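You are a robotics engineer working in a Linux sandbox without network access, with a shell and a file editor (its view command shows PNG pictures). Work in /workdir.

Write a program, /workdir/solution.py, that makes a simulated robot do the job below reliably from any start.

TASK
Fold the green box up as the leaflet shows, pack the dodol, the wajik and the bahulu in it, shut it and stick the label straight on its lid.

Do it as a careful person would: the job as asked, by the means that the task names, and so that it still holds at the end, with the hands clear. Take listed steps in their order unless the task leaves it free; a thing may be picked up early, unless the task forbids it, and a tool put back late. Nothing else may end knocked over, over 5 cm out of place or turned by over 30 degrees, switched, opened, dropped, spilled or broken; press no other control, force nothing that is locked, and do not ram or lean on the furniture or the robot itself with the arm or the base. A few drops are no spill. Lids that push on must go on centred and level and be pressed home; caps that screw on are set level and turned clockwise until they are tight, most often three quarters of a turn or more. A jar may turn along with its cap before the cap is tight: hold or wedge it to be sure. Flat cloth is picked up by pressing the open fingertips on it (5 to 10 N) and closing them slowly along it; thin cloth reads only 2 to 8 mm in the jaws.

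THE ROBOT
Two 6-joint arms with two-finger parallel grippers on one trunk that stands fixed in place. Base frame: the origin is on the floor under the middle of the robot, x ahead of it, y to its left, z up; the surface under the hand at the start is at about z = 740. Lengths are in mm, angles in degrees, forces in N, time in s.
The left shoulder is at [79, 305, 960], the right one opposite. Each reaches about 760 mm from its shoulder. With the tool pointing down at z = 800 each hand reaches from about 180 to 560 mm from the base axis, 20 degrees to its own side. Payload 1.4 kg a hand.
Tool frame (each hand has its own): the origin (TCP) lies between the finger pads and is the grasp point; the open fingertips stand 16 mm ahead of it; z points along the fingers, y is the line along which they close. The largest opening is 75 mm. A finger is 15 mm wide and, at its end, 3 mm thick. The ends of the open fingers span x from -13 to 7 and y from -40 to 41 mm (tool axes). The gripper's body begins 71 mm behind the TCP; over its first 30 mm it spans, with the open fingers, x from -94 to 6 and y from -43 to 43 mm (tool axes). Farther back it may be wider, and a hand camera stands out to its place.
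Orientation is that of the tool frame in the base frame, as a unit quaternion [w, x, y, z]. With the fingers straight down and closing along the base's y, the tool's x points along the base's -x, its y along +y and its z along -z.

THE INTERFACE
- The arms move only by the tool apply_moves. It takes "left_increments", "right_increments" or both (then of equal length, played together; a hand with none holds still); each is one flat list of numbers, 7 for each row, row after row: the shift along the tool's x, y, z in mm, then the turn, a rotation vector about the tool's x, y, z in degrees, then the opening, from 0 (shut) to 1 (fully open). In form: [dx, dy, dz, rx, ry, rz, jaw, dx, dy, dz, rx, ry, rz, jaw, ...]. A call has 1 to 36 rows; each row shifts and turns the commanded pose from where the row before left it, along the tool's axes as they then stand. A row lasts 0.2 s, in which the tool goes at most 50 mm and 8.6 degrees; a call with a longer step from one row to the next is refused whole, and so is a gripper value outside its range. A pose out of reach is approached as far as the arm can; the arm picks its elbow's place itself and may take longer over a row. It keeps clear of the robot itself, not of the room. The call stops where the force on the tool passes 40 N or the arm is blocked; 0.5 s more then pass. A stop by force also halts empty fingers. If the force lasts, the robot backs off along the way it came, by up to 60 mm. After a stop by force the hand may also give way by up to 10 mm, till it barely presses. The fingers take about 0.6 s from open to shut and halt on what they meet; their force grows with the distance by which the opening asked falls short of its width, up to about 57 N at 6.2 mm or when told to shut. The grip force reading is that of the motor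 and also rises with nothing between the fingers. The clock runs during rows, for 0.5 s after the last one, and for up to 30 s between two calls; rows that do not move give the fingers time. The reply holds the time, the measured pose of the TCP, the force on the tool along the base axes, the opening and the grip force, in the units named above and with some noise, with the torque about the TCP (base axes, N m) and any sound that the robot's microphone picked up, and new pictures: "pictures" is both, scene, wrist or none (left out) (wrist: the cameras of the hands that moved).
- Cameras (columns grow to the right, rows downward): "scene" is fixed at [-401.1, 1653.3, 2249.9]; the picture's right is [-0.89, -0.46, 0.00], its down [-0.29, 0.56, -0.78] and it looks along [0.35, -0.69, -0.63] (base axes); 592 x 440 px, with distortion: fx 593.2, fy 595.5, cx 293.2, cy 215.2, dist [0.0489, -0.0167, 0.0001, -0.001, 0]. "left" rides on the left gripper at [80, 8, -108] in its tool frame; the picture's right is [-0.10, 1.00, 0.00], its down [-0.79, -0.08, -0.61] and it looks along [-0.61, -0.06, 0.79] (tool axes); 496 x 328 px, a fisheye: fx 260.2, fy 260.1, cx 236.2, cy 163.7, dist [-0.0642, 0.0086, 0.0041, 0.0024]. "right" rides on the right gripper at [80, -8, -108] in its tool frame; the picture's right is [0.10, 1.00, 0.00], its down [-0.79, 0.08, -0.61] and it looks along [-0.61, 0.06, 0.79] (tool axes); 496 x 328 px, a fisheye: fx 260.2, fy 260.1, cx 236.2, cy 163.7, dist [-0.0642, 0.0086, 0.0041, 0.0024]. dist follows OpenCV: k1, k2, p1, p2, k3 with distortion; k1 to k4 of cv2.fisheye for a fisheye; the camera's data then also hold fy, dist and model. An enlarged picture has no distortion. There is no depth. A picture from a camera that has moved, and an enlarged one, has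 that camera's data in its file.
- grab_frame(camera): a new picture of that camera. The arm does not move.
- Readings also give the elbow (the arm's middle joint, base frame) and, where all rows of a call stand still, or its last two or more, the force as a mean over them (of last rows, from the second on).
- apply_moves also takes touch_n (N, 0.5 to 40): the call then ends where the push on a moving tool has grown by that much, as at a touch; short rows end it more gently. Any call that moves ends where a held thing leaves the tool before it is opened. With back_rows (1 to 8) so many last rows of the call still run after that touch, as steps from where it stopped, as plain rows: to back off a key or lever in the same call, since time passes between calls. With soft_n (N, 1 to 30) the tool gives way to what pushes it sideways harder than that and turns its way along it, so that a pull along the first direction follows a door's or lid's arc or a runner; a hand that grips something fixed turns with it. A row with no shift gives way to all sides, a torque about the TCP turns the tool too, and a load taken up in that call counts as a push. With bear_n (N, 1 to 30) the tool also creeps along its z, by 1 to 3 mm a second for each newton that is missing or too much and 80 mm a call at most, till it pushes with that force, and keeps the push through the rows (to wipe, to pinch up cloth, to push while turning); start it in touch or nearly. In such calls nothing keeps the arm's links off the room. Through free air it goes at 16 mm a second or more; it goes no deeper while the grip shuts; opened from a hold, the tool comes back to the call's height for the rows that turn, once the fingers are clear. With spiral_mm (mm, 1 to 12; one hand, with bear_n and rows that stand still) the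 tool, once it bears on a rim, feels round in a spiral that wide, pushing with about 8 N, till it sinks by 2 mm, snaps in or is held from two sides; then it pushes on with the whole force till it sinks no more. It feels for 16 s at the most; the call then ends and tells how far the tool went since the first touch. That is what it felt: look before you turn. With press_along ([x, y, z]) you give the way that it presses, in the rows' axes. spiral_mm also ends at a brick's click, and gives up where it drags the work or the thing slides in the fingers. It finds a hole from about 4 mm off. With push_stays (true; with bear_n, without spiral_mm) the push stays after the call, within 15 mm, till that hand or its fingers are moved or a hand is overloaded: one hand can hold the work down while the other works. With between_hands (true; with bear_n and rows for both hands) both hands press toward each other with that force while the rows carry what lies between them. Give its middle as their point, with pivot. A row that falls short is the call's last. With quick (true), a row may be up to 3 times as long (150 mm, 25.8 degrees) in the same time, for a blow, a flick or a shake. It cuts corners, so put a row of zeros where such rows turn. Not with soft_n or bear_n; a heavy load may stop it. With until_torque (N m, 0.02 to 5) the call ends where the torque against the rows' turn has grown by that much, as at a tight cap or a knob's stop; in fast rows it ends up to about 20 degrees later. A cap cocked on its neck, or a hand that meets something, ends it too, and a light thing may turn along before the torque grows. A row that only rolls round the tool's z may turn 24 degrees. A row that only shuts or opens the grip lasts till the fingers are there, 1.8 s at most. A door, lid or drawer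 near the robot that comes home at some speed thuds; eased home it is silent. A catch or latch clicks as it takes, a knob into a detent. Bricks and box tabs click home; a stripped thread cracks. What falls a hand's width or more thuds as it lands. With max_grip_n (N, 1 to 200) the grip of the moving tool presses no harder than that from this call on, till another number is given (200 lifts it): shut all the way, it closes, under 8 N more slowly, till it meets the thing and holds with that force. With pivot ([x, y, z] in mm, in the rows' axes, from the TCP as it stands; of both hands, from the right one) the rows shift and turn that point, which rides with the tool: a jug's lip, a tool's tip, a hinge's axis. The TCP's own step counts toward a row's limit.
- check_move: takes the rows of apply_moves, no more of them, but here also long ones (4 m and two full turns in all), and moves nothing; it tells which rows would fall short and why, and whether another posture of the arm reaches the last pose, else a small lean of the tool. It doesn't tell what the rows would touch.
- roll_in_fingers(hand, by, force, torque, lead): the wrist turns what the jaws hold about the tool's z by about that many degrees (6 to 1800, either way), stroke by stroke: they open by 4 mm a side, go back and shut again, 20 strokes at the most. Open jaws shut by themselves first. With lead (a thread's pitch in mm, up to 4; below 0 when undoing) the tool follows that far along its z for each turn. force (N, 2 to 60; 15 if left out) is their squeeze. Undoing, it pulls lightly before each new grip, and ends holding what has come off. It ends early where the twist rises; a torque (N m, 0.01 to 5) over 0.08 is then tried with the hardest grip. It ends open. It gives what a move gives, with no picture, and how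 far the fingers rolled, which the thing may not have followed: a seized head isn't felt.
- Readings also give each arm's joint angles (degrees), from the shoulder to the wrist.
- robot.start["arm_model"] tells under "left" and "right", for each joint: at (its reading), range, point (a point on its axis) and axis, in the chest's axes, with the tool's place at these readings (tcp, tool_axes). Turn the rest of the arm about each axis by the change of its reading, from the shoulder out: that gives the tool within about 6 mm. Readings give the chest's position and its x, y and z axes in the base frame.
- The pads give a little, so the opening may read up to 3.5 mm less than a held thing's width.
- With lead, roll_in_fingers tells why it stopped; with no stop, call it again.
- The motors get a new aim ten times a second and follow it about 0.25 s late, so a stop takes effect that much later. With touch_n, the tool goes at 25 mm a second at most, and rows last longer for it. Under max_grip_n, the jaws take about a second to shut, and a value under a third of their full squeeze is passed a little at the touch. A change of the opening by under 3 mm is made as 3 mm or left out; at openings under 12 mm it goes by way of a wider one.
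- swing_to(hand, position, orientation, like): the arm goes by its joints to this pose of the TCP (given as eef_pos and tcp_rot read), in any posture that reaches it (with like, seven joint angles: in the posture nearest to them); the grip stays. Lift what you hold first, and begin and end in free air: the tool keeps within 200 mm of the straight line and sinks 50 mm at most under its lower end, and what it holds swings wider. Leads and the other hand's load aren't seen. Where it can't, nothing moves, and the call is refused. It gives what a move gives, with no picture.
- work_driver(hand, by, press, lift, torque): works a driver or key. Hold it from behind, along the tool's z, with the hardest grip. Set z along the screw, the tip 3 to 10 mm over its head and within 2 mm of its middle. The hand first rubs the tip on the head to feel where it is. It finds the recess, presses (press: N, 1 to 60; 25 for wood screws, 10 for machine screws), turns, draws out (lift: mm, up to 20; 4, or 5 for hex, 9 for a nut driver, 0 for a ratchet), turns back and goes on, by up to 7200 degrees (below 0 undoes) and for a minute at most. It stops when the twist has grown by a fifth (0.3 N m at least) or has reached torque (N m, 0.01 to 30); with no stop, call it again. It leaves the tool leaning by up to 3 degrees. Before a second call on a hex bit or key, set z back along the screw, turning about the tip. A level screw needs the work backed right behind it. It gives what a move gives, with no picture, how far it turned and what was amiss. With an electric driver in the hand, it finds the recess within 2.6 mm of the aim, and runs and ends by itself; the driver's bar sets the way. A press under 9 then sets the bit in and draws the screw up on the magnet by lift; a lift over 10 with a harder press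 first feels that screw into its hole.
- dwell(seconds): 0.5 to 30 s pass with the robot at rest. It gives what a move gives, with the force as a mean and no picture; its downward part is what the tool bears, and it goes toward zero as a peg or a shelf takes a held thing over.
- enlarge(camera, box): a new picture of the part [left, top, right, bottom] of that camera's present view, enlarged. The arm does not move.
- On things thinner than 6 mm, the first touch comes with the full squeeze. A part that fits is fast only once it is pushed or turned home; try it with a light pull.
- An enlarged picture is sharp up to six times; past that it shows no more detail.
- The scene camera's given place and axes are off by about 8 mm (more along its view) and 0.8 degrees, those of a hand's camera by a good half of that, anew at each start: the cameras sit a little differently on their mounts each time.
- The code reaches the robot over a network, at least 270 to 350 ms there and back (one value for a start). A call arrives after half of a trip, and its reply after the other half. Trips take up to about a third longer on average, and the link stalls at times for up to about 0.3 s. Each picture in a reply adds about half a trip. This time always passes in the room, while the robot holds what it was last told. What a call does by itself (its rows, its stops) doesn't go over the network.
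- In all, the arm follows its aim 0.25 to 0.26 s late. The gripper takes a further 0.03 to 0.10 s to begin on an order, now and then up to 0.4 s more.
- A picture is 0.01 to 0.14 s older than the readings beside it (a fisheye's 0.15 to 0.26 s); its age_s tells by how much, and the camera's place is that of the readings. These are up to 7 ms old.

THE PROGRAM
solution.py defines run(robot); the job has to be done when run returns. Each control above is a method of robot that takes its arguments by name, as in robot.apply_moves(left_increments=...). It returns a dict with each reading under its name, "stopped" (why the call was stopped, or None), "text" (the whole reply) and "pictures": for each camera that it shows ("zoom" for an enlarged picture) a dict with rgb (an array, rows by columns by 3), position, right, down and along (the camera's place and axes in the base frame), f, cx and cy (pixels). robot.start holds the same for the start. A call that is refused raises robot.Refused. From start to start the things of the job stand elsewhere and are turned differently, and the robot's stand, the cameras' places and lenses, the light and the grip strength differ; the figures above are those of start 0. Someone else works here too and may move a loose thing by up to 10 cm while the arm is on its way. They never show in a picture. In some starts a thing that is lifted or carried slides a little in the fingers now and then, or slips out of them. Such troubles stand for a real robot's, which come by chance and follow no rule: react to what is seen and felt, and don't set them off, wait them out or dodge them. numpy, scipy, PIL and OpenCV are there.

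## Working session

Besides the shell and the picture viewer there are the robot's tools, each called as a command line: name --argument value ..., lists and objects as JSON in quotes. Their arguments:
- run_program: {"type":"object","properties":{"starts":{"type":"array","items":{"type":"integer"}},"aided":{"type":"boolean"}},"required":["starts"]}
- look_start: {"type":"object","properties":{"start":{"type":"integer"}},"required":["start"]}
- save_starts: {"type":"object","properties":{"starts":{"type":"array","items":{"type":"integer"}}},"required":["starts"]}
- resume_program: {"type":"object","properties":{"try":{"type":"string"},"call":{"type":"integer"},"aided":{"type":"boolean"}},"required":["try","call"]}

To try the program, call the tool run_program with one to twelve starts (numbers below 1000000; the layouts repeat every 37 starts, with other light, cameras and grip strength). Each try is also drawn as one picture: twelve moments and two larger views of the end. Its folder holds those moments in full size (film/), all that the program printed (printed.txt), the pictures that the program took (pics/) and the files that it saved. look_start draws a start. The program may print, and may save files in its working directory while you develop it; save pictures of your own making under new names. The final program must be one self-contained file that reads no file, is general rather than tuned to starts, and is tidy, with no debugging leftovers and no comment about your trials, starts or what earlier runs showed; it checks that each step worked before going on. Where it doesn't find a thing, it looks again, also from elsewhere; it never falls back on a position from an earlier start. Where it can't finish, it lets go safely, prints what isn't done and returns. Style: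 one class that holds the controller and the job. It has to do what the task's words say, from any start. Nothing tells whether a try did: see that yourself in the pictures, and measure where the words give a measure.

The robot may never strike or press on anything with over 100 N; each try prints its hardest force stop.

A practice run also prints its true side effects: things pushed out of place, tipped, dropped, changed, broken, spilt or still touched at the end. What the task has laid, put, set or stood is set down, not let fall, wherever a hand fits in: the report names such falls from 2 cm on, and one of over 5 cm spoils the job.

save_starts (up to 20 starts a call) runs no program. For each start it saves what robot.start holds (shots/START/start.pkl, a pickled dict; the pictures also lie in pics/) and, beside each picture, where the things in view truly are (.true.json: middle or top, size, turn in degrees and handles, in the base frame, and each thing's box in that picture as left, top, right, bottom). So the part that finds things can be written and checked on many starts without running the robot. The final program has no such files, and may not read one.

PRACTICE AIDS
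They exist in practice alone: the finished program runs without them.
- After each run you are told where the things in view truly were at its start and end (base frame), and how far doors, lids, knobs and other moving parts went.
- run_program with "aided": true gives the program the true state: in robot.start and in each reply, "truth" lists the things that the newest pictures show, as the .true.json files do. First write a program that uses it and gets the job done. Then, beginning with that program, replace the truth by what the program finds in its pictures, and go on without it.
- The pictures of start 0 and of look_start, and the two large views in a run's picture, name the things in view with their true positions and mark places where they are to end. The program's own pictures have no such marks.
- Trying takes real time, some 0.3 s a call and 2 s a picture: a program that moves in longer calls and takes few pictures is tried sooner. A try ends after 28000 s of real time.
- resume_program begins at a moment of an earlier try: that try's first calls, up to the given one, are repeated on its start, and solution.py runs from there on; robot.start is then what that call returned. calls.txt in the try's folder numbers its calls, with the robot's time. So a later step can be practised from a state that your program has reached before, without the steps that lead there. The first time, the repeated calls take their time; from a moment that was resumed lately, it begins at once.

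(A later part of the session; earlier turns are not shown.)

```bash
cd /workdir; cat src/01_const.py; tail -40 runs/044_start61/out.txt | cut -c1-220 | grep -v "^ *$" | head -5; grep -n -A14 "Traceback" runs/044_start61/out.txt | head -40 | cut -c1-200
```

```text
# The blank, lying flat. Each panel: its parent, the way in which it extends from its crease,
# the crease's distance from the middle along that way, and its outline from crease end to crease end.
HALF_CARD = 1.5
FLOOR_X, FLOOR_Y, WALL = 98.3, 54.1, 63.1
EAR = [(95, 57), (143, 58), (147, 62), (147, 100), (122, 114), (95, 115.2)]
MIDDLE_PANELS = {
    "front": ("floor", -Y, 54.1, [(-97, -54.1), (-97, -117.3), (-11, -117.3), (-7.5, -109.5), (0, -106.5),
                                  (7.5, -109.5), (11, -117.3), (97, -117.3), (97, -54.1)]),
    "back": ("floor", Y, 54.1, [(97, 54.1), (97, 117.2), (-97, 117.2), (-97, 54.1)]),
    "lid": ("back", Y, 117.2, [(88, 117.2), (88, 221.8), (-88, 221.8), (-88, 117.2)]),
    "tuck": ("lid", Y, 221.8, [(83.5, 221.8), (83.5, 262), (81, 271), (75, 277), (67, 280), (-67, 280),
                               (-75, 277), (-81, 271), (-83.5, 262), (-83.5, 221.8)]),
}
SIDE_PANELS = {
    "front ear": ("front", 95, [(x, -y) for x, y in EAR[::-1]]),
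    "back ear": ("back", 95, EAR),
    "outer": ("floor", 98.3, [(98.3, -55.5), (161.3, -55.5), (161.3, 55.5), (98.3, 55.5)]),
    "top": ("outer", 161.3, [(161.3, -53.5), (168.1, -53.5), (168.1, 53.5), (161.3, 53.5)]),
    "inner": ("top", 168.1, [(168.1, -51.5), (232, -49), (232, 49), (168.1, 51.5)]),
    "wing": ("lid", 87, [(87, 118), (100, 123), (115, 132), (130, 146), (143.5, 165), (143.5, 197), (87, 216.8)]),
}
SLOT = [(89, 17), (89, 39.5), (94, 39.5), (94, 17), (89, 17)]

# The sweets in the order of packing, with the hues of their wrappers (0 is red, 1 yellow), and the things' sizes.
SWEETS = {"dodol": (0.15, 0.55), "wajik": (0.55, 1.0), "bahulu": (-0.3, 0.15)}
SWEET, FEEDER, LABEL = np.array([46.0, 85, 18]), np.array([118.0, 120, 75]), np.array([60.0, 80])

# The left gripper's outline as its camera sees it when it is open, from the fingertips.
GRIPPER_OUTLINE = [
    [(6.5, -62, -75), (7.4, -61.1, -71.3), (7.4, -55.1, -56.6), (7.1, -47.6, -38), (6.7, -44.4, -28.9),
     (6, -40.2, -1.3), (6, -37.5, -1.3), (-7.3, -37.5, -1.6), (-37.1, -37.5, -44.1), (-48.4, -37.5, -60.8)],
    [(-36.4, 37.5, -47.6), (-8.8, 37.5, -3.4), (6, 37.5, -1.3), (6, 40.2, -1.3), (7.2, 44.4, -29.9),
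     (7.6, 49.8, -44), (7.1, 59.8, -67), (6.4, 60.6, -80.6)],
    [(2.3, -17.9, -88.6), (2.3, -1, -88.6)],
    [(8.4, 3.1, -81.7), (8.5, 21, -81.7)],
]

PALM = np.array([8.4, 0, -81.7])

# For each joint: how far its motor and its gear give (degrees per N m), and its dead band from friction.
SOFTNESS = 1 / np.radians([80, 80, 80, 10, 10, 10])
GIVE = np.array([0.1, 0.03, 0.04, 0.25, 0.55, 0.4])
DEAD_BAND = np.array([0.22, 0.9, 0.62, 0.63, 0.48, 0.5])
# How far the fingertips are told beyond what they press on at most, lest the robot take the arm for blocked.
USUAL_LAG, LONGEST_LAG, SHOVE_LAG = 108.0, 128.0, 190.0
# What is learnt about an arm: joint offsets, pose of its base, pose of its camera, give under load.
ARM_MEAN = np.r_[np.zeros(18), 0, 0, -0.1, 0.6, 0.9, 0]
ARM_SPREAD = np.r_[np.full(6, 3.0), 1, 1, 1, 15, 15, 8, 0.4, 0.4, 0.4, 4, 4, 6, 0.01, 0.2, 0.3, 0.5, 0.5, 0.5]
LOOK_NOISE = np.r_[np.full(3, 0.15), np.full(3, 0.7)]
PLATE = (np.array([-150, -600, 801]), np.array([151, 600, 864]))

# A crease: its stiffness (N mm per degree and mm of length), the share of a bend that stays, the bend
# that springs back whole, and the time in which that part sets too while the bend is held.
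CREASE, SET_SHARE, YIELD, CREEP = 0.013, 0.6, 15.0, 10.0
# Flaps that are lifted off the table: their length, and where along the crease they can be taken.
FLAPS = {"front": (63.2, (-72, -45, 45, 72)), "lid": (104.6, (-60, 0, 60)), "tuck": (58.2, (-48, 0, 48)),
         **{f"{h} inner": (60.0, (0,)) for h in HANDS}, **{f"{h} wing": (56.5, (181 * SIDE[h],)) for h in HANDS}}
HOLD, PINCH_HOLD, LEVER_PRESS, PINCH_PRESS, SWEET_GRIP, TWIST = 15.0, 7.0, 19.0, 3.8, 4.0, 450.0
FLAP_TIME, WALL_TIME, TUCK_TIME, WING_PEAK, LID_BOW, LID_PRESS = 14, 18, 24, 153, 30, 22.0
# Pressing a rolled wall home: where along it the palm bears, the steady force and the brief one, and the jaws' openings.
RIDGE_SPOT, RIDGE_PRESS, SHOVE, LOOSE, SNUG = -36.0, 27.0, 37.0, 14.5, 9.8
# Grips on a sweet: how far the hand leans along it, and how far from its middle it is taken.
GRIP_LEANS, GRIP_OFFSETS = (0, 14, -14, 24, -24, 31, -31, 42, -42, 55, -55), (0, 8, -8, 15, -15, 26, -26)
# How wide the fingers open between two sweets to make room for the third.
ROOM = 53.0
# How far from the label's middle the fingertips hold it and how far it follows them as they leave; the middle of the shut lid's top.
LABEL_GRIP, LABEL_DRAG, LID = 23.0, 3.0, np.array([0, 1.8, WALL + 2 * HALF_CARD])


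class Snag(Exception):
    """A step that did not go as planned."""


def to(goal=None, **more):
    """A waypoint: goal (pose of the fingertips), force, at (where it acts), jaw, step, rows, angles (of the box)."""
    return dict(more, goal=goal)


def aimed(along, x):
    """The turn of a hand with its fingers along a way and its camera toward x."""
    along = unit(along)
    x = unit(x - along * dot(along, np.asarray(x, float))[..., None])
    return np.stack(np.broadcast_arrays(x, np.cross(along, x), along), -1)


def placed(turn, place, at=(0, 0, 0)):
    """The pose with this turn that puts the hand's point `at` on a place."""
    return pose(turn, place) @ shift(-np.asarray(at, float))


def choices(*lists):
    """All the combinations of some values, as one array for each list."""
    return [v.ravel() for v in np.meshgrid(*(np.asarray(v) for v in lists), indexing="ij")]


def uprights(tilts=(14, 28)):
    """Turns of a hand that points more or less down, and their tilts."""
    tilt, way, roll = choices((0, *tilts), range(0, 360, 45), range(0, 360, 45))
    tilt, way, roll = (v[(tilt > 0) | (way == 0)] for v in (tilt, way, roll))
    return spin(np.c_[cos(way), sin(way), 0 * way], tilt) @ spin(Z, roll) @ spin(Y, 180), tilt


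def drag(force):
    """The level part of a force on the box, less the friction that its downward part makes."""
    level = force * (1, 1, 0)
    return level * np.clip(1 + 0.3 * force[..., 2] / (norm(level) + 0.01), 0, 1)[..., None]


def block(place, size):
    return place, size * (-0.5, -0.5, 0), size * (0.5, 0.5, 1)


def box_distance(points, low, high):
    gap = np.maximum(low - points, points - high)
    return norm(np.maximum(gap, 0)) + np.minimum(gap.max(-1), 0)


class Packer:
    """The controller of the two arms, and the job."""
  File "solution.py", line 2839, in f
    try: return one_try()
                ~~~~~~~^^
  File "solution.py", line 2544, in shut_lid
    self.advance(steps)
386:Traceback (most recent call last):
387-  File "solution.py", line 2839, in f
388-    try: return one_try()
389-                ~~~~~~~^^
390-  File "solution.py", line 2544, in shut_lid
391-    self.advance(steps)
392-    ~~~~~~~~~~~~^^^^^^^
393-  File "solution.py", line 2173, in advance
394-    job.step.run(job)
395-    ~~~~~~~~~~~~^^^^^
396-  File "solution.py", line 1842, in fold
397-    self.pinch(job)
398-    ~~~~~~~~~~^^^^^
399-  File "solution.py", line 1798, in pinch
400-    self.play(job, "pinch", max_grip_n=200)
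--
429:Traceback (most recent call last):
430-  File "solution.py", line 2839, in f
431-    try: return one_try()
432-                ~~~~~~~^^
433-  File "solution.py", line 2544, in shut_lid
434-    self.advance(steps)
435-    ~~~~~~~~~~~~^^^^^^^
436-  File "solution.py", line 2173, in advance
437-    job.step.run(job)
438-    ~~~~~~~~~~~~^^^^^
439-  File "solution.py", line 1842, in fold
440-    self.pinch(job)
441-    ~~~~~~~~~~^^^^^
442-  File "solution.py", line 1798, in pinch
443-    self.play(job, "pinch", max_grip_n=200)
--
472:Traceback (most recent call last):
473-  File "solution.py", line 2839, in f
474-    try: return one_try()
475-                ~~~~~~~^^
476-  File "solution.py", line 2544, in shut_lid
477-    self.advance(steps)
478-    ~~~~~~~~~~~~^^^^^^^
479-  File "solution.py", line 2173, in advance
```

```bash
cd /workdir; sed -n 400,412p runs/044_start61/out.txt | cut -c1-160; cat src/10_arm.py
```

```text
    self.play(job, "pinch", max_grip_n=200)
    ~~~~~~~~~^^^^^^^^^^^^^^^^^^^^^^^^^^^^^^
  File "solution.py", line 2783, in _play
    Packer.play(s, job, phase, **o); phase = phase if isinstance(phase, str) else 'f%.0f' % phase[0]['force'][2]; s.state(phase, job.hand, *([job.holder.hand] i
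    ~~~~~~~~~~~^^^^^^^^^^^^^^^^^^^^
  File "solution.py", line 1567, in play
    self.move(plans, 14, **options)
    ~~~~~~~~~^^^^^^^^^^^^^^^^^^^^^^
  File "solution.py", line 454, in move
    self.send(self.orders(plans, step), **options)
    ~~~~~~~~~^^^^^^^^^^^^^^^^^^^^^^^^^^^^^^^^^^^^^
  File "solution.py", line 540, in send
    self.reply = self.robot.apply_moves(**rows, **options)

    def __init__(self, robot):
        self.robot = robot
        self.reply = robot.start
        self.arms = {h: self.read_arm(h) for h in HANDS}
        self.build_blank()
        self.build_gripper()
        self.angles = dict.fromkeys(self.panels, 0.0)
        self.unsure = dict.fromkeys(list(self.panels)[1:], 0.2)
        self.box_places = []
        self.touched = True
        self.looks = []
        self.obstacles = {}
        self.things = {}
        self.packed = {}
        self.label_hold = None
        self.failures = {}
        self.margins = {}
        self.vetoes = []
        self.slack = 0
        self.clicks = 0
        self.table_edge = 0.0
        self.random = np.random.default_rng(0)
        for h in HANDS:
            self.resync(h)

    # ---------------------------------------------------------------- kinematics

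    def read_arm(self, h):
        model = self.robot.start["arm_model"][h]
        used = [0, 1, 3, 4, 5, 6]
        chest = np.array(self.robot.start["chest position"]).round(-1)
        a = SimpleNamespace(at=np.array(model["at"])[used], range=np.array(model["range"])[used],
                            points=np.array(model["point"])[used] + chest,
                            axes=unit(np.array(model["axis"])[used]))
        a.tool = pose(Rotation.from_matrix(np.transpose(model["tool_axes"])).as_matrix(),
                      model["tcp"] + chest) @ shift(0, 0, TIP)
        a.cross = np.cross(np.eye(3), a.axes[:, None])
        a.wrist = a.points[5] + a.axes[5] * dot(a.points[4] - a.points[5], a.axes[5])
        a.ahead = np.cross(a.axes[1], Z) * np.sign(dot(np.cross(a.axes[1], Z), a.points[1] - a.points[0]))
        a.mount = inv(self.read_pose(h)) @ camera_pose(self.robot.start["pictures"][h])
        a.learnt, a.mean, a.weight = ARM_MEAN.copy(), ARM_MEAN.copy(), np.diag(ARM_SPREAD ** -2.0)
        a.jaw, a.load, a.white = self.reply[h + "_grip_width"], 0, None
        a.told, a.adrift = self.read_pose(h), False
        return a

    def read_pose(self, h):
        w, x, y, z = self.reply[h + "_tcp_rot"]
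        return pose(Rotation.from_quat([x, y, z, w]).as_matrix(), self.reply[h + "_eef_pos"]) @ shift(0, 0, TIP)

    @staticmethod
    def chain(a, q):
        """Fingertip poses, joint points and joint axes for rows of joint angles."""
        turn, place = np.broadcast_to(np.eye(3), q.shape[:-1] + (3, 3)), np.zeros(3)
        s, c = sin(q - a.at)[..., None, None], cos(q - a.at)[..., None, None]
        points, axes = [], []
        for i, k in enumerate(a.cross):
            axes.append(turn @ a.axes[i])
            points.append(turn @ a.points[i] + place)
            turn = turn @ (np.eye(3) + s[..., i, :, :] * k + (1 - c[..., i, :, :]) * (k @ k))
            place = points[-1] - turn @ a.points[i]
        return pose(turn, place) @ a.tool, np.stack(points, -2), np.stack(axes, -2)

    def solve(self, a, goal):
        """Joint angles for fingertip poses, and how many degrees they stay within the arm's reach."""
        def signed(u, v, axis):
            return np.degrees(np.arctan2(dot(np.cross(u, v), axis), dot(u, v) - dot(u, axis) * dot(v, axis)))

        def flat(v, ahead=a.ahead):
            return dot(v, ahead) + 1j * v[..., 2]

        wrist = goal[..., :3, :3] @ carry(inv(a.tool), a.wrist) + goal[..., :3, 3]
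        ahead = unit((wrist - a.points[0]) * (1, 1, 0))
        roll = goal[..., :3, :3] @ (a.tool[:3, :3].T @ a.axes[5])
        pitch = np.angle(flat(roll, ahead) / flat(a.axes[5]))
        upper, fore = flat(a.points[2] - a.points[1]), flat(a.points[3] - a.points[2])
        reach = (flat(wrist - a.points[0], ahead) - flat(a.points[1] - a.points[0])
                 - flat(a.wrist - a.points[3]) * np.exp(1j * pitch))
        inner = (abs(reach) ** 2 - abs(upper) ** 2 - abs(fore) ** 2) / (2 * abs(upper * fore))
        elbow = -np.arccos(np.clip(inner, -1, 1)) - np.angle(fore / upper)
        shoulder = np.angle(reach / (upper + fore * np.exp(1j * elbow)))
        sense = a.axes[1:4] @ np.cross(a.ahead, Z)
        q = np.zeros(goal.shape[:-2] + (6,)) + a.at
        q[..., 0] += signed(a.ahead, ahead, a.axes[0])
        q[..., 1:4] += np.degrees(np.stack([shoulder, elbow, pitch - shoulder - elbow], -1)) * np.sign(sense)
        q[..., 3] = wrap(q[..., 3])
        axes = self.chain(a, q)[2]
        q[..., 4] += signed(axes[..., 5, :], roll, axes[..., 4, :])
        tool, _, axes = self.chain(a, q)
        q[..., 5] = wrap(q[..., 5] + signed(tool[..., :3, 0], goal[..., :3, 0], axes[..., 5, :]))
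        spare = np.minimum(q - a.range[:, 0], a.range[:, 1] - q).min(-1)
        return q, np.minimum(np.minimum(spare, 162 - q[..., 2]), (0.89 - inner) * 150)

    def torques(self, a, q, force=None, at=None):
        """Joint torques (N m): of the arm's own weight, or of a force at a point of the hand."""
        tool, points, axes = self.chain(a, q)
        if force is not None:
            point = (tool[..., :3, :3] @ at[..., None])[..., 0] + tool[..., :3, 3]
            return dot(np.cross(point[..., None, :] - points, force[..., None, :]), axes) / 1000
        masses = ((1.2, points[..., 1:3, :].mean(-2), 1), (1.0, points[..., 2:4, :].mean(-2), 2),
                  (0.4, points[..., 4, :], 3), (1.0, carry(tool, (-40, 0, -126)), 5))
        return sum(dot(np.cross(centre[..., None, :] - points, -9.81 * mass * Z), axes) * (np.arange(6) <= link)
                   for mass, centre, link in masses) / 1000

    def lag(self, a, q, push):
        """How far beyond their place the fingertips have to be told for the soft joints to make these torques."""
        return norm((self.chain(a, q + push * (SOFTNESS + GIVE))[0] - self.chain(a, q)[0])[..., :3, 3])

    @staticmethod
    def base(a, learnt):
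        return shift(a.points[0]) @ motion(learnt[6:12]) @ shift(-a.points[0])

    def true_pose(self, a, q, learnt):
        """Where the fingertips truly are when the motors of the unloaded arm read q."""
        return self.base(a, learnt) @ self.chain(a, q + learnt[:6] + learnt[18:] * self.torques(a, q))[0]

    def motor_angles(self, h, goal):
        """The readings at which the fingertips truly are at these poses, and the reach to spare."""
        a = self.arms[h]
        true, spare = self.solve(a, inv(self.base(a, a.learnt)) @ goal)
        q = true - a.learnt[:6]
        q = q - a.learnt[18:] * self.torques(a, q)
        return q, np.minimum(spare, np.minimum(q - a.range[:, 0], a.range[:, 1] - q).min(-1))

    def joints(self, h):
        """The joint angles as read, less what the arm gives under the force that it exerts."""
        a = self.arms[h]
        return self.solve(a, self.read_pose(h))[0] - GIVE * a.push

    def where(self, h):
        """The true pose of the fingertips now."""
        return self.true_pose(self.arms[h], self.joints(h), self.arms[h].learnt)

    def width(self, h):
        return self.reply[h + "_grip_width"]

    # ---------------------------------------------------------------- moving

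    def resync(self, h):
        """Takes the hand's present pose for its aim."""
        a = self.arms[h]
        a.effort, a.push, a.sense = np.zeros(7), np.zeros(6), np.zeros(6)
        a.q, a.goal = self.joints(h), self.where(h)

    def anchor(self, h):
        """Tells a free hand an absolute pose, since a call that fell short leaves its commanded pose in doubt."""
        a, (place, turn, joints) = self.arms[h], (self.reply[h + key] for key in ("_eef_pos", "_tcp_rot", "_joint angles"))
        with suppress(self.robot.Refused):
            told = self.read_pose(h)
            self.reply = self.robot.swing_to(hand=h, position=list(place), orientation=list(turn), like=list(joints))
            a.told, a.adrift = told, False

    def expand(self, h, ways, step):
        """Rows (pose, effort, jaw, longest lag) that lead the hand through the waypoints. An effort is force, at and twist."""
        a = self.arms[h]
        goal, effort, jaw, rows = a.goal, a.effort, a.jaw, []
        for way in ways if isinstance(ways, list) else [ways]:
            way = way if isinstance(way, dict) else to(way)
            end = goal if way["goal"] is None else way["goal"]
            end_effort = np.r_[way.get("force", effort[:3]), way.get("at", effort[3:6]),
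                               way.get("twist", 0 if "force" in way else effort[6])]
            turn, line = six(inv(goal) @ end)[:3], end[:3, 3] - goal[:3, 3]
            if abs(way.get("jaw", jaw) - jaw) >= 3 or way.get("jaw") in (0, OPEN):
                jaw = way["jaw"]
            landing = -line[2] / 6 * (end[2, 3] - abs(end[2, 1]) * jaw / 2 < TABLE + 12)
            n = max(way.get("rows", 1), int(np.ceil(max(norm(line) / way.get("step", step), norm(turn) / 7.5, landing) - 1e-6)))
            for t in np.arange(1, n + 1) / n:
                rows.append((pose(goal[:3, :3] @ spin(turn, t), goal[:3, 3] + line * t), effort + (end_effort - effort) * t,
                             jaw, way.get("lag", USUAL_LAG)))
            goal, effort = end, end_effort
        return rows

    def move(self, plans, step=30, **options):
        """Leads one hand or both through their waypoints."""
        self.send(self.orders(plans, step), **options)

    def orders(self, plans, step):
        """What the arms have to be told, row by row, allowing for friction and for the soft joints."""
        plans = {h: self.expand(h, ways, step) for h, ways in plans.items()}
        solved = {}
        for h, rows in plans.items():
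            a = self.arms[h]
            goals, efforts, _, longest = map(np.array, zip(*rows))
            q, spare = self.motor_angles(h, goals)
            if spare.min() < -1.5:
                raise Snag(f"the {h} hand can't reach there")
            pushes = self.torques(a, q, efforts[:, :3], efforts[:, 3:6]) + self.chain(a, q)[2][..., 2] * efforts[:, 6:] / 1000
            solved[h] = q, pushes * (longest / np.maximum(self.lag(a, q, pushes), longest))[:, None]
        orders = {}
        for h, (q, pushes) in solved.items():
            a, orders[h] = self.arms[h], []
            for angles, a.push, (a.goal, a.effort, a.jaw, _) in zip(q, pushes, plans[h]):
                a.q, a.sense = angles, np.clip(a.sense + (angles - a.q) / 0.25, -1, 1)
                orders[h].append(self.order(a))
        return orders

    @staticmethod
    def order(a):
        """The joint angles and the opening that an arm has to be told."""
        return a.q + DEAD_BAND * a.sense + a.push * (SOFTNESS + GIVE), 0 if a.load else a.jaw

    def settle(self, *hands, times=2, within=1.0):
        """Nudges the joints that friction has left off their aim."""
        for _ in range(times):
            orders = {}
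            for h in hands:
                a = self.arms[h]
                if norm(a.goal[:3, 3] - self.where(h)[:3, 3]) < within:
                    continue
                off = a.q - self.joints(h)
                further = np.where(off * a.sense > 0, a.sense + off / DEAD_BAND, np.sign(off))
                a.sense = np.where(abs(off) > (0.08, 0.08, 0.08, 0.2, 0.2, 0.3), further, a.sense)
                orders[h] = [self.order(a)]
            if orders:
                self.send(orders)

    def aims(self, a, q):
        return self.chain(a, np.clip(q, a.range[:, 0] + 0.4, a.range[:, 1] - 0.4))[0]

    @staticmethod
    def increments(poses, jaws):
        """The robot's rows that lead from each of some poses of the fingertips to the next."""
        poses = np.array(poses) @ shift(0, 0, -TIP)
        steps = six(inv(poses[:-1]) @ poses[1:])
        return np.c_[steps[:, 3:], steps[:, :3], np.minimum(np.divide(jaws, OPEN), 1)]

    def objection(self, plans):
        """What the robot has against leading a hand through waypoints, with the other at the end of its own. Nothing moves."""
        arms, self.arms = self.arms, {h: copy(a) for h, a in self.arms.items()}
        try:
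            orders = self.orders(plans, 14)
        finally:
            self.arms = arms
        rows = {}
        for h, order in orders.items():
            q, jaws = zip(*(order[-1 if rows else round(k)] for k in np.linspace(0, len(order) - 1, 36)))
            rows[h + "_increments"] = self.increments([arms[h].told, *self.aims(arms[h], q)], jaws).ravel().tolist()
        with suppress(self.robot.Refused):
            return next((text for key, text in self.robot.check_move(**rows).items() if "fall short" in key), None)
        return None

    def send(self, orders, **options):
        """Plays rows of joint angles and openings. A flap that shifts in the fingers halts a call, which is then taken up again."""
        orders = {**{h: [self.order(a)] for h, a in self.arms.items() if a.push.any()}, **orders}
        count, aims, done = max(map(len, orders.values())), {}, 0
        for h, order in orders.items():
            q, jaws = zip(*order, *order[-1:] * (count - len(order)))
            aims[h] = self.aims(self.arms[h], q), np.array(jaws)
        while done < count:
            paths, reached = {h: [self.arms[h].told] for h in aims}, []
            while done < count:
                steps = {h: six(shift(0, 0, TIP) @ inv(paths[h][-1]) @ aims[h][0][done] @ shift(0, 0, -TIP)) for h in aims}
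                n = 1 + int(max(max(norm(step[:3]) / 8.5, norm(step[3:]) / 49) for step in steps.values()))
                if len(reached) + n > 36:
                    break
                for h, path in paths.items():
                    path.extend(path[-1] @ shift(0, 0, -TIP) @ motion(steps[h] * np.arange(1, n)[:, None] / n) @ shift(0, 0, TIP))
                    path.append(aims[h][0][done])
                reached, done = reached + [done] * n, done + 1
            rows = {h + "_increments": self.increments(path, aims[h][1][reached]).ravel().tolist() for h, path in paths.items()}
            self.reply = self.robot.apply_moves(**rows, **options)
            row = self.heed(paths)
            if row is not None:
                done = min(reached[min(row, len(reached) - 1)], count - 1)

    def heed(self, paths):
        """Notes how far the last call has led the hands along their paths, counts its clicks and raises what stopped it.

        If that was only a flap that shifted, returns its row.
        """
        self.clicks += str(self.reply.get("heard")).count("click")
        short = next((f"{key}: {text}" for key, text in self.reply.items() if "out of reach" in key), "")
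        fault = self.reply["stopped"] or short
        row, lack = (int(found[1]) if found else 0 for found in (re.search(word + r" (\d+)", fault) for word in ("row", "short by")))
        for h, path in paths.items():
            a = self.arms[h]
            a.told = path[-1]
            if self.reply["stopped"]:
                a.told = self.chain(a, self.solve(a, self.read_pose(h))[0] + GIVE * a.push * 0.7)[0]
            elif short and 0 < row < len(path):
                back = six(inv(path[row]) @ path[row - 1])
                a.told = path[row] @ motion(back * min(lack / (norm(back[3:]) + 0.1), 1) * short.startswith(h))
            if fault:
                a.adrift = a.push.any() or not self.reply["stopped"]
        if not fault:
            return None
        if "held thing left" in fault and row and not any(self.arms[h].load for h in paths):
            return row
        for h in paths:
            self.resync(h)
        raise Snag("the arm stopped: " + fault)

    def await_jaws(self, h):
        """Gives closing fingers the time to meet what is between them."""
        for _ in range(5):
            before = self.width(h)
            self.send({h: [self.order(self.arms[h])]})
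            if before - self.width(h) < 0.5:
                return

    def wait(self, seconds):
        self.reply = self.robot.dwell(seconds=seconds)
        self.heed({h: [self.arms[h].told] for h in HANDS if f"{h} hand" in str(self.reply["stopped"])})
```

```bash
cd /workdir; ./sq.sh 044_start46 130 | tail -60
```

```text
# runs/044_start46/outtxt

89 lever left inner l [318 16 -88] c44 | li=26(25)
121 lever right inner r [313 18 -88] c55 | ri=23(24)
153 slide by left inner l [312 20 -89] to [274 -5 -105] ~| li=31(28)
169 lever tuck r [275 -19 -104] c74 | tuck=10(12)
201 lever tuck r [274 -22 -104] c85 | tuck=32(32)
231 slide by left inner l [272 -21 -104] to [297 -28 -120] ~| li=32(30)
251 lever front r [293 -37 -120] c107 | front=14(16) li=33(29)
287 fold front from 84 to 95 l [295 -45 -120] c120 | front=45(45)
309 fold front from 90 to 142 r [315 -53 -123] c129 | front=84(84)
353 slide by front l [331 -46 -124] to [287 7 -116] c140 | front=84(84) !SNAG NOSTEP
398 lift the lid r [293 5 -117] ~| back=53(52)
444 slide by front l [294 6 -117] to [273 21 -69] c169 | front=84(84) back=46(47)
477 slide by front l [275 21 -70] to [303 28 -46] c177 | front=86(87) back=43(44)
502 slide by front l [300 25 -47] to [296 49 -55] c184 | front=84(85) back=44(44)
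523 slide by right inner r [292 45 -55] to [269 -81 -111] ~
635 push back r [269 -81 -111] NONE c222 NONE NONE NONE NONE | front=-5(84) back=-4(26) lid=3(-1) lbe=-5(0) li=-17(29) ri=-30(38)
748 lever left inner l [327 -49 -127] NONE c241 | back=-1(23) li=32(23) ri=-30(38)
788 fold front from 90 to 142 r [354 -27 -137] | front=87(78) back=-0(23) li=-9(23) ri=-30(38) c253 | front=90(78) back=-0(27) li=
884 lever left inner l [344 -18 -136] NONE c281 NONE | front=83(78) back=16(26) li=-9(72) ri=-30(38) | back=15(26) lfe=3(-1) li=36
980 lift the lid r [344 -21 -135] | front=87(78) back=15(26) lbe=-6(0) li=49(72) ri=-30(37) c314 !SNAG the flap is not in the fing
1012 slide by front l [328 -32 -138] to [316 -52 -106] c326 | front=86(79) back=1(26) li=46(50) rfe=-6(-1) rbe=-2(1) ro=24(0) ri=-
1052 lever tuck r [310 -55 -103] c335 | back=-0(26) tuck=18(18) li=46(50) rfe=-6(-1) ri=95(37) !SNAG NOSTEP | back=-1(26) li=46(50
1153 slide by front l [307 -61 -103] to [321 2 -135] c358 | front=90(69) back=-1(25) li=46(50) rfe=-6(-1) ri=95(37) !SNAG NOSTEP |
1205 slide by front l [327 4 -133] to [323 39 -125] c370 | front=104(72) back=-1(27) li=46(50) rfe=-5(-1) ri=-15(37)
1228 slide by front l [320 25 -126] to [290 -7 -86] c381 | front=105(70) back=-1(26) li=46(50) rfe=-4(-1) ri=-12(37)
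1242 lever right inner r [282 -3 -86] | front=103(71) back=-2(26) li=46(50) rfe=-7(-1) ri=-13(38) !SNAG the box is not as it was |
1322 lever left inner l [311 96 -100] NONE c410 NONE | li=3(66) rfe=-7(-1) ri=33(38)
1371 slide by front l [311 79 -101] to [319 23 -53] c426 NONE NONE NONE NONE NONE | front=71(80) back=4(24) li=54(66) rfe=-7(-1) r
1485 lift the lid l [320 22 -53] NONE c457 | front=94(80) back=54(53) li=55(66) rfe=-7(-1) ri=33(38)
1531 slide by front l [319 30 -55] to [319 110 -55] c470 | front=83(84) back=49(48) li=55(66) rfe=-7(-1) ri=33(38)
1560 slide by front l [321 104 -56] to [298 108 -64] c478 | front=84(84) back=48(47) li=55(66) rfe=-7(-1) ri=33(38)
1579 slide by front l [299 108 -65] to [257 52 -73] c485 | front=84(84) back=46(46) li=55(66) rfe=-7(-1) ri=34(38) !SNAG NOSTEP | 
1620 push back l [266 51 -76] c498 | back=82(82) li=55(66) rfe=-7(-1)
1676 push right back ear r [269 50 -76] c511 | lbe=-6(-1) li=55(61) rfe=-7(-1) rbe=66(65)
1729 slide by front l [265 51 -76] to [305 15 -92] c521 | front=82(84) lbe=-6(-1) li=55(61) rfe=-7(-0)
1763 push left back ear l [303 16 -93] c531 | lbe=70(69) lw=-6(-0) rfe=-6(-0)
1824 push left front ear l [303 15 -93] c546 | front=81(86) lfe=69(72) li=58(61) rfe=-6(-1)
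1871 slide by front l [304 15 -93] to [304 -6 -77] c557 | front=84(84) li=58(61) rfe=-6(-1)
1901 push right front ear r [308 -4 -77] c568 | li=58(61) rfe=72(72) rw=3(0)
1954 raise right r [310 -5 -76] c583 | back=69(78) li=57(61) rbe=69(90) ro=49(49) ri=35(30) rw=4(0)
1996 slide by front l [308 -9 -78] to [329 -11 -70] c597 | front=83(84) li=57(61) rfe=73(79) rbe=70(66)
2017 roll right r [331 -13 -70] !STOPPED left hand out of reach, approached as far as the arm can row 5 !SNAG the arm stopped: lef
2037 roll right r [330 -14 -70] c616 | rfe=78(90) ro=49(50) rt=11(20) ri=79(69)
2092 slide by front l [329 -20 -71] to [330 -5 -119] c636 | front=84(84) rt=11(20) ri=79(69)
2117 push lid r [325 -2 -119] c647 NONE NONE NONE | back=71(81) lid=17(1) lbe=72(68) rbe=67(75) rt=10(20) ri=78(69)
2201 slide by front l [302 29 -131] to [378 21 -99] c666 | front=82(84) back=67(74) lid=17(1) lbe=72(68) rbe=67(75) rt=10(20) ri=7
2218 roll right r [374 25 -100] c677 | back=67(74) lid=6(0) lbe=72(68) rbe=66(73) ro=48(90) rt=34(24) ri=60(71)
```

```bash
cd /workdir; sed -n 412,428p runs/044_start61/out.txt | cut -c1-200 | grep -v "^    " ; cat tl.sh; ./tl.sh 044_start46 'slide by right inner' 40 210
```

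```text
  File "solution.py", line 2738, in g
Refused: -0.014809692214280877 is not a number from 0 to 1

SNAG error
  look left [599] hits 133 0.94 misfit 1 place [ 438.9   40.2 -138.9] NEW  0.2s
steps 44 shut
=== fold the tuck by right t=1636.9 cost -10 along [-8.3 -0.1 -5.6] box [ 438.9   40.2 -138.9] 
  look right [602] NONE 0.0s
#!/bin/bash
# tl.sh run 'from-regex' n [width] : compact tail of a log
awk "/$2/{f=1} f" runs/$1/out.txt | grep -v '^steps' | sed -E 's/ +/ /g; s/ (lbe|lfe|rbe|rfe|low|row|liw|riw|lwt|rwt|fw|bw)=(8[5-9]|9[0-9]|10[0-9]|7[6-9]|8[0-4])\.[0-9]//g; s/ (lfe|lbe|rfe|rbe|li|ri|lt|rt)=[0-9]+\([0-9]+\)~[0-9.]+//g; s/ [0-9.]+s$//; s/\[ /[/g' | cut -c1-${4:-200} | head -$3
=== slide by right inner by right t=523.6 cost 23 along [-0.3 0. -10. ] box [292.8 45. -55.4] to [269. -81.5 -111.4]
 look right [192] hits 163 0.62 misfit 10 place [292.4 45.1 -55.6]
 STOPPED stopped in row 14 (right hand): the held thing left the tool; the commanded pose is now the measured one
[194] pinch t=556.3 | r tip[168.8 0.5 32.3] err[-0.1 0.5 -6.3] F[0.7 -0.4 -0.4] w2.0 g52 B285,54,749,-54,4 bw=44.3 l=-1.1 rfe=-1.1 riw=67.9 row=2.6 rwt=13.8
[196] leave t=564.0 | r tip[172. 1.5 89.3] err[0.8 1.6 -0.2] F[0.3 0. -2.4] w34.2 g0 B280,-46,780,-116,45 bw=45.0 rfe=-0.9 riw=37.9 row=0.8 rwt=2.5
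 look right [197] NONE
 ANCHOR right False [-0.2 -0.2 -0.2 -1.5 0.6 -1.3] 9.299999999999955
 look right [200] NONE
 look left [202] NONE
 look right [204] NONE
 look right [206] NONE
 look left [208] NONE
 look right [210] NONE
 look right [212] NONE
 look left [214] NONE
 INSPECT False {'place': array([-43.7, -13.1, 10. ])}
=== push back by right t=635.9 cost -45 along [-4.4 0. -9. ] box [269. -81.5 -111.4] 
 look right [218] NONE
[222] over t=674.4 | r tip[-21.2 13.8 27.3] err[10.8 -4. -5.9] F[1. 3.6 5. ] w0.0 g35 | l tip[-156.9 -24.3 4. ] err[-2.5 -40.3 2.2] F[-2.8 -9.9 21.5] w0.0 g37 B296,-53,743,-119,1 bw=9.1 fw=133.7 lfe=5.8 liw=28.
[226] leave t=701.1 | r tip[-32. 323.9 91.7] err[0. 0.1 0.3] F[2.3 -2.9 -0.5] w0.0 g36 | l tip[-157.4 -24.7 3.9] err[-3. -40.7 2.2] F[-2.6 -6.3 22.4] w0.0 g37 B296,-53,743,-119,1 bw=8.4 fw=134.4 lfe=3.9 liw=28.
 look right [228] NONE
 look right [231] NONE
 look left [233] NONE
 look right [235] NONE
 look right [237] hits 218 0.64 misfit 3 place [327.2 -49.6 -127.8] NEW front=-5(84)~1.3 back=-4(26)~1.6 lid=3(-1)~2.1 lbe=-5(0)~1.7 li=-17(29)~3.1 ri=-30(38)~3.4
 INSPECT True {'front': (-5, 84), 'back': (-4, 26), 'left inner': (-17, 29), 'right inner': (-30, 38)}
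=== lever left inner by left t=748.8 cost -33 along [0.5 0. -10. ] box [327.2 -49.6 -127.8] 
 look left [240] NONE
[241] near t=763.1 | l tip[-192.8 1.7 16. ] err[4.2 1.7 5.9] F[-0.6 2.4 0.3] w75.0 g0 B352,-40,742,-138,0 bw=23.7 lfe=-2.4 liw=28.6 lwt=0.8 rbe=1.0 riw=38.2 rlw=-0.9
[244] press t=768.0 | l tip[-195.7 1.8 4.1] err[-0.6 1.8 2.9] F[-1.5 -0.9 20. ] w66.8 g6 B351,-35,742,-139,0 bw=23.6 lfe=-4.2 liw=15.3 l=-1.2 rbe=1.0 rlw=-0.9
[245] lift t=776.2 | l tip[-174.4 2.9 7.5] err[14.9 2.9 -16.8] F[0.3 -3. 15.2] w0.0 g0 B355,-26,742,-141,0 bw=23.0 lfe=-4.7 liw=22.9 rbe=1.0 rlw=-0.9
[247] leave t=788.0 | l tip[-192.8 0.4 68.7] err[4.2 0.4 3. ] F[0.1 -0.1 -1.4] w74.5 g0 B350,-20,762,-136,22 bw=23.0 lfe=-1.3 liw=23.0 rbe=1.0 rfe=-1.3 riw=38.0
 look left [248] hits 131 0.55 misfit 1 place [354.1 -27.6 -137.7] NEW back=-1(23)~0.8 ri=-30(38)~5.0
 INSPECT True {'back': (-1, 23), 'right inner': (-30, 38)}
=== fold front from 90 to 142 by right t=788.0 cost -33 along [0. 0. -10.] box [354.1 -27.6 -137.7] 
 look right [252] hits 109 0.58 misfit 0 place [349.8 -18.6 -134.9] NEW front=87(78)~2.0 back=-0(23)~0.8 li=-9(23)~2.9 ri=-30(38)~5.0
[253] pinch t=802.3 | r tip[47.4 -53.1 30.2] err[2.4 0.6 -4.9] F[-1.4 -0.4 0.1] w2.0 g52 B342,-9,755,-133,14 bw=22.9 lfe=-1.4 rbe=1.0 rfe=-1.3 riw=38.0 rwt=2.4
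[254] over t=804.7 | r tip[47.2 -27.1 58. ] err[-0.1 3.7 38.8] F[7.4 1.1 22.1] w2.6 g52 B355,-23,770,-134,32 bw=32.5 lfe=-1.7 low=2.5 rbe=1.0 rfe=-2.0 riw=38.0 row=2.6 rwt=2.3
[257] back t=827.6 | r tip[50.8 -52.4 23.9] err[3.4 0.7 -6.4] F[0.1 -0.4 -0.2] w2.0 g52 B342,-14,751,-133,9 bw=27.8 lfe=-1.3 low=0.7 rbe=1.0 rfe=-1.3 riw=38.0 row=0.8 rwt=2.3
[258] leave t=830.0 | r tip[49.5 -51.9 84.9] err[1.9 0.9 -0.3] F[-1. 0.3 -0.9] w34.2 g0 B338,-11,767,-135,27 bw=27.3 lfe=-1.3 low=0.7 rbe=1.0 rfe=-1.3 riw=38.0 row=0.8 rwt=2.3
```

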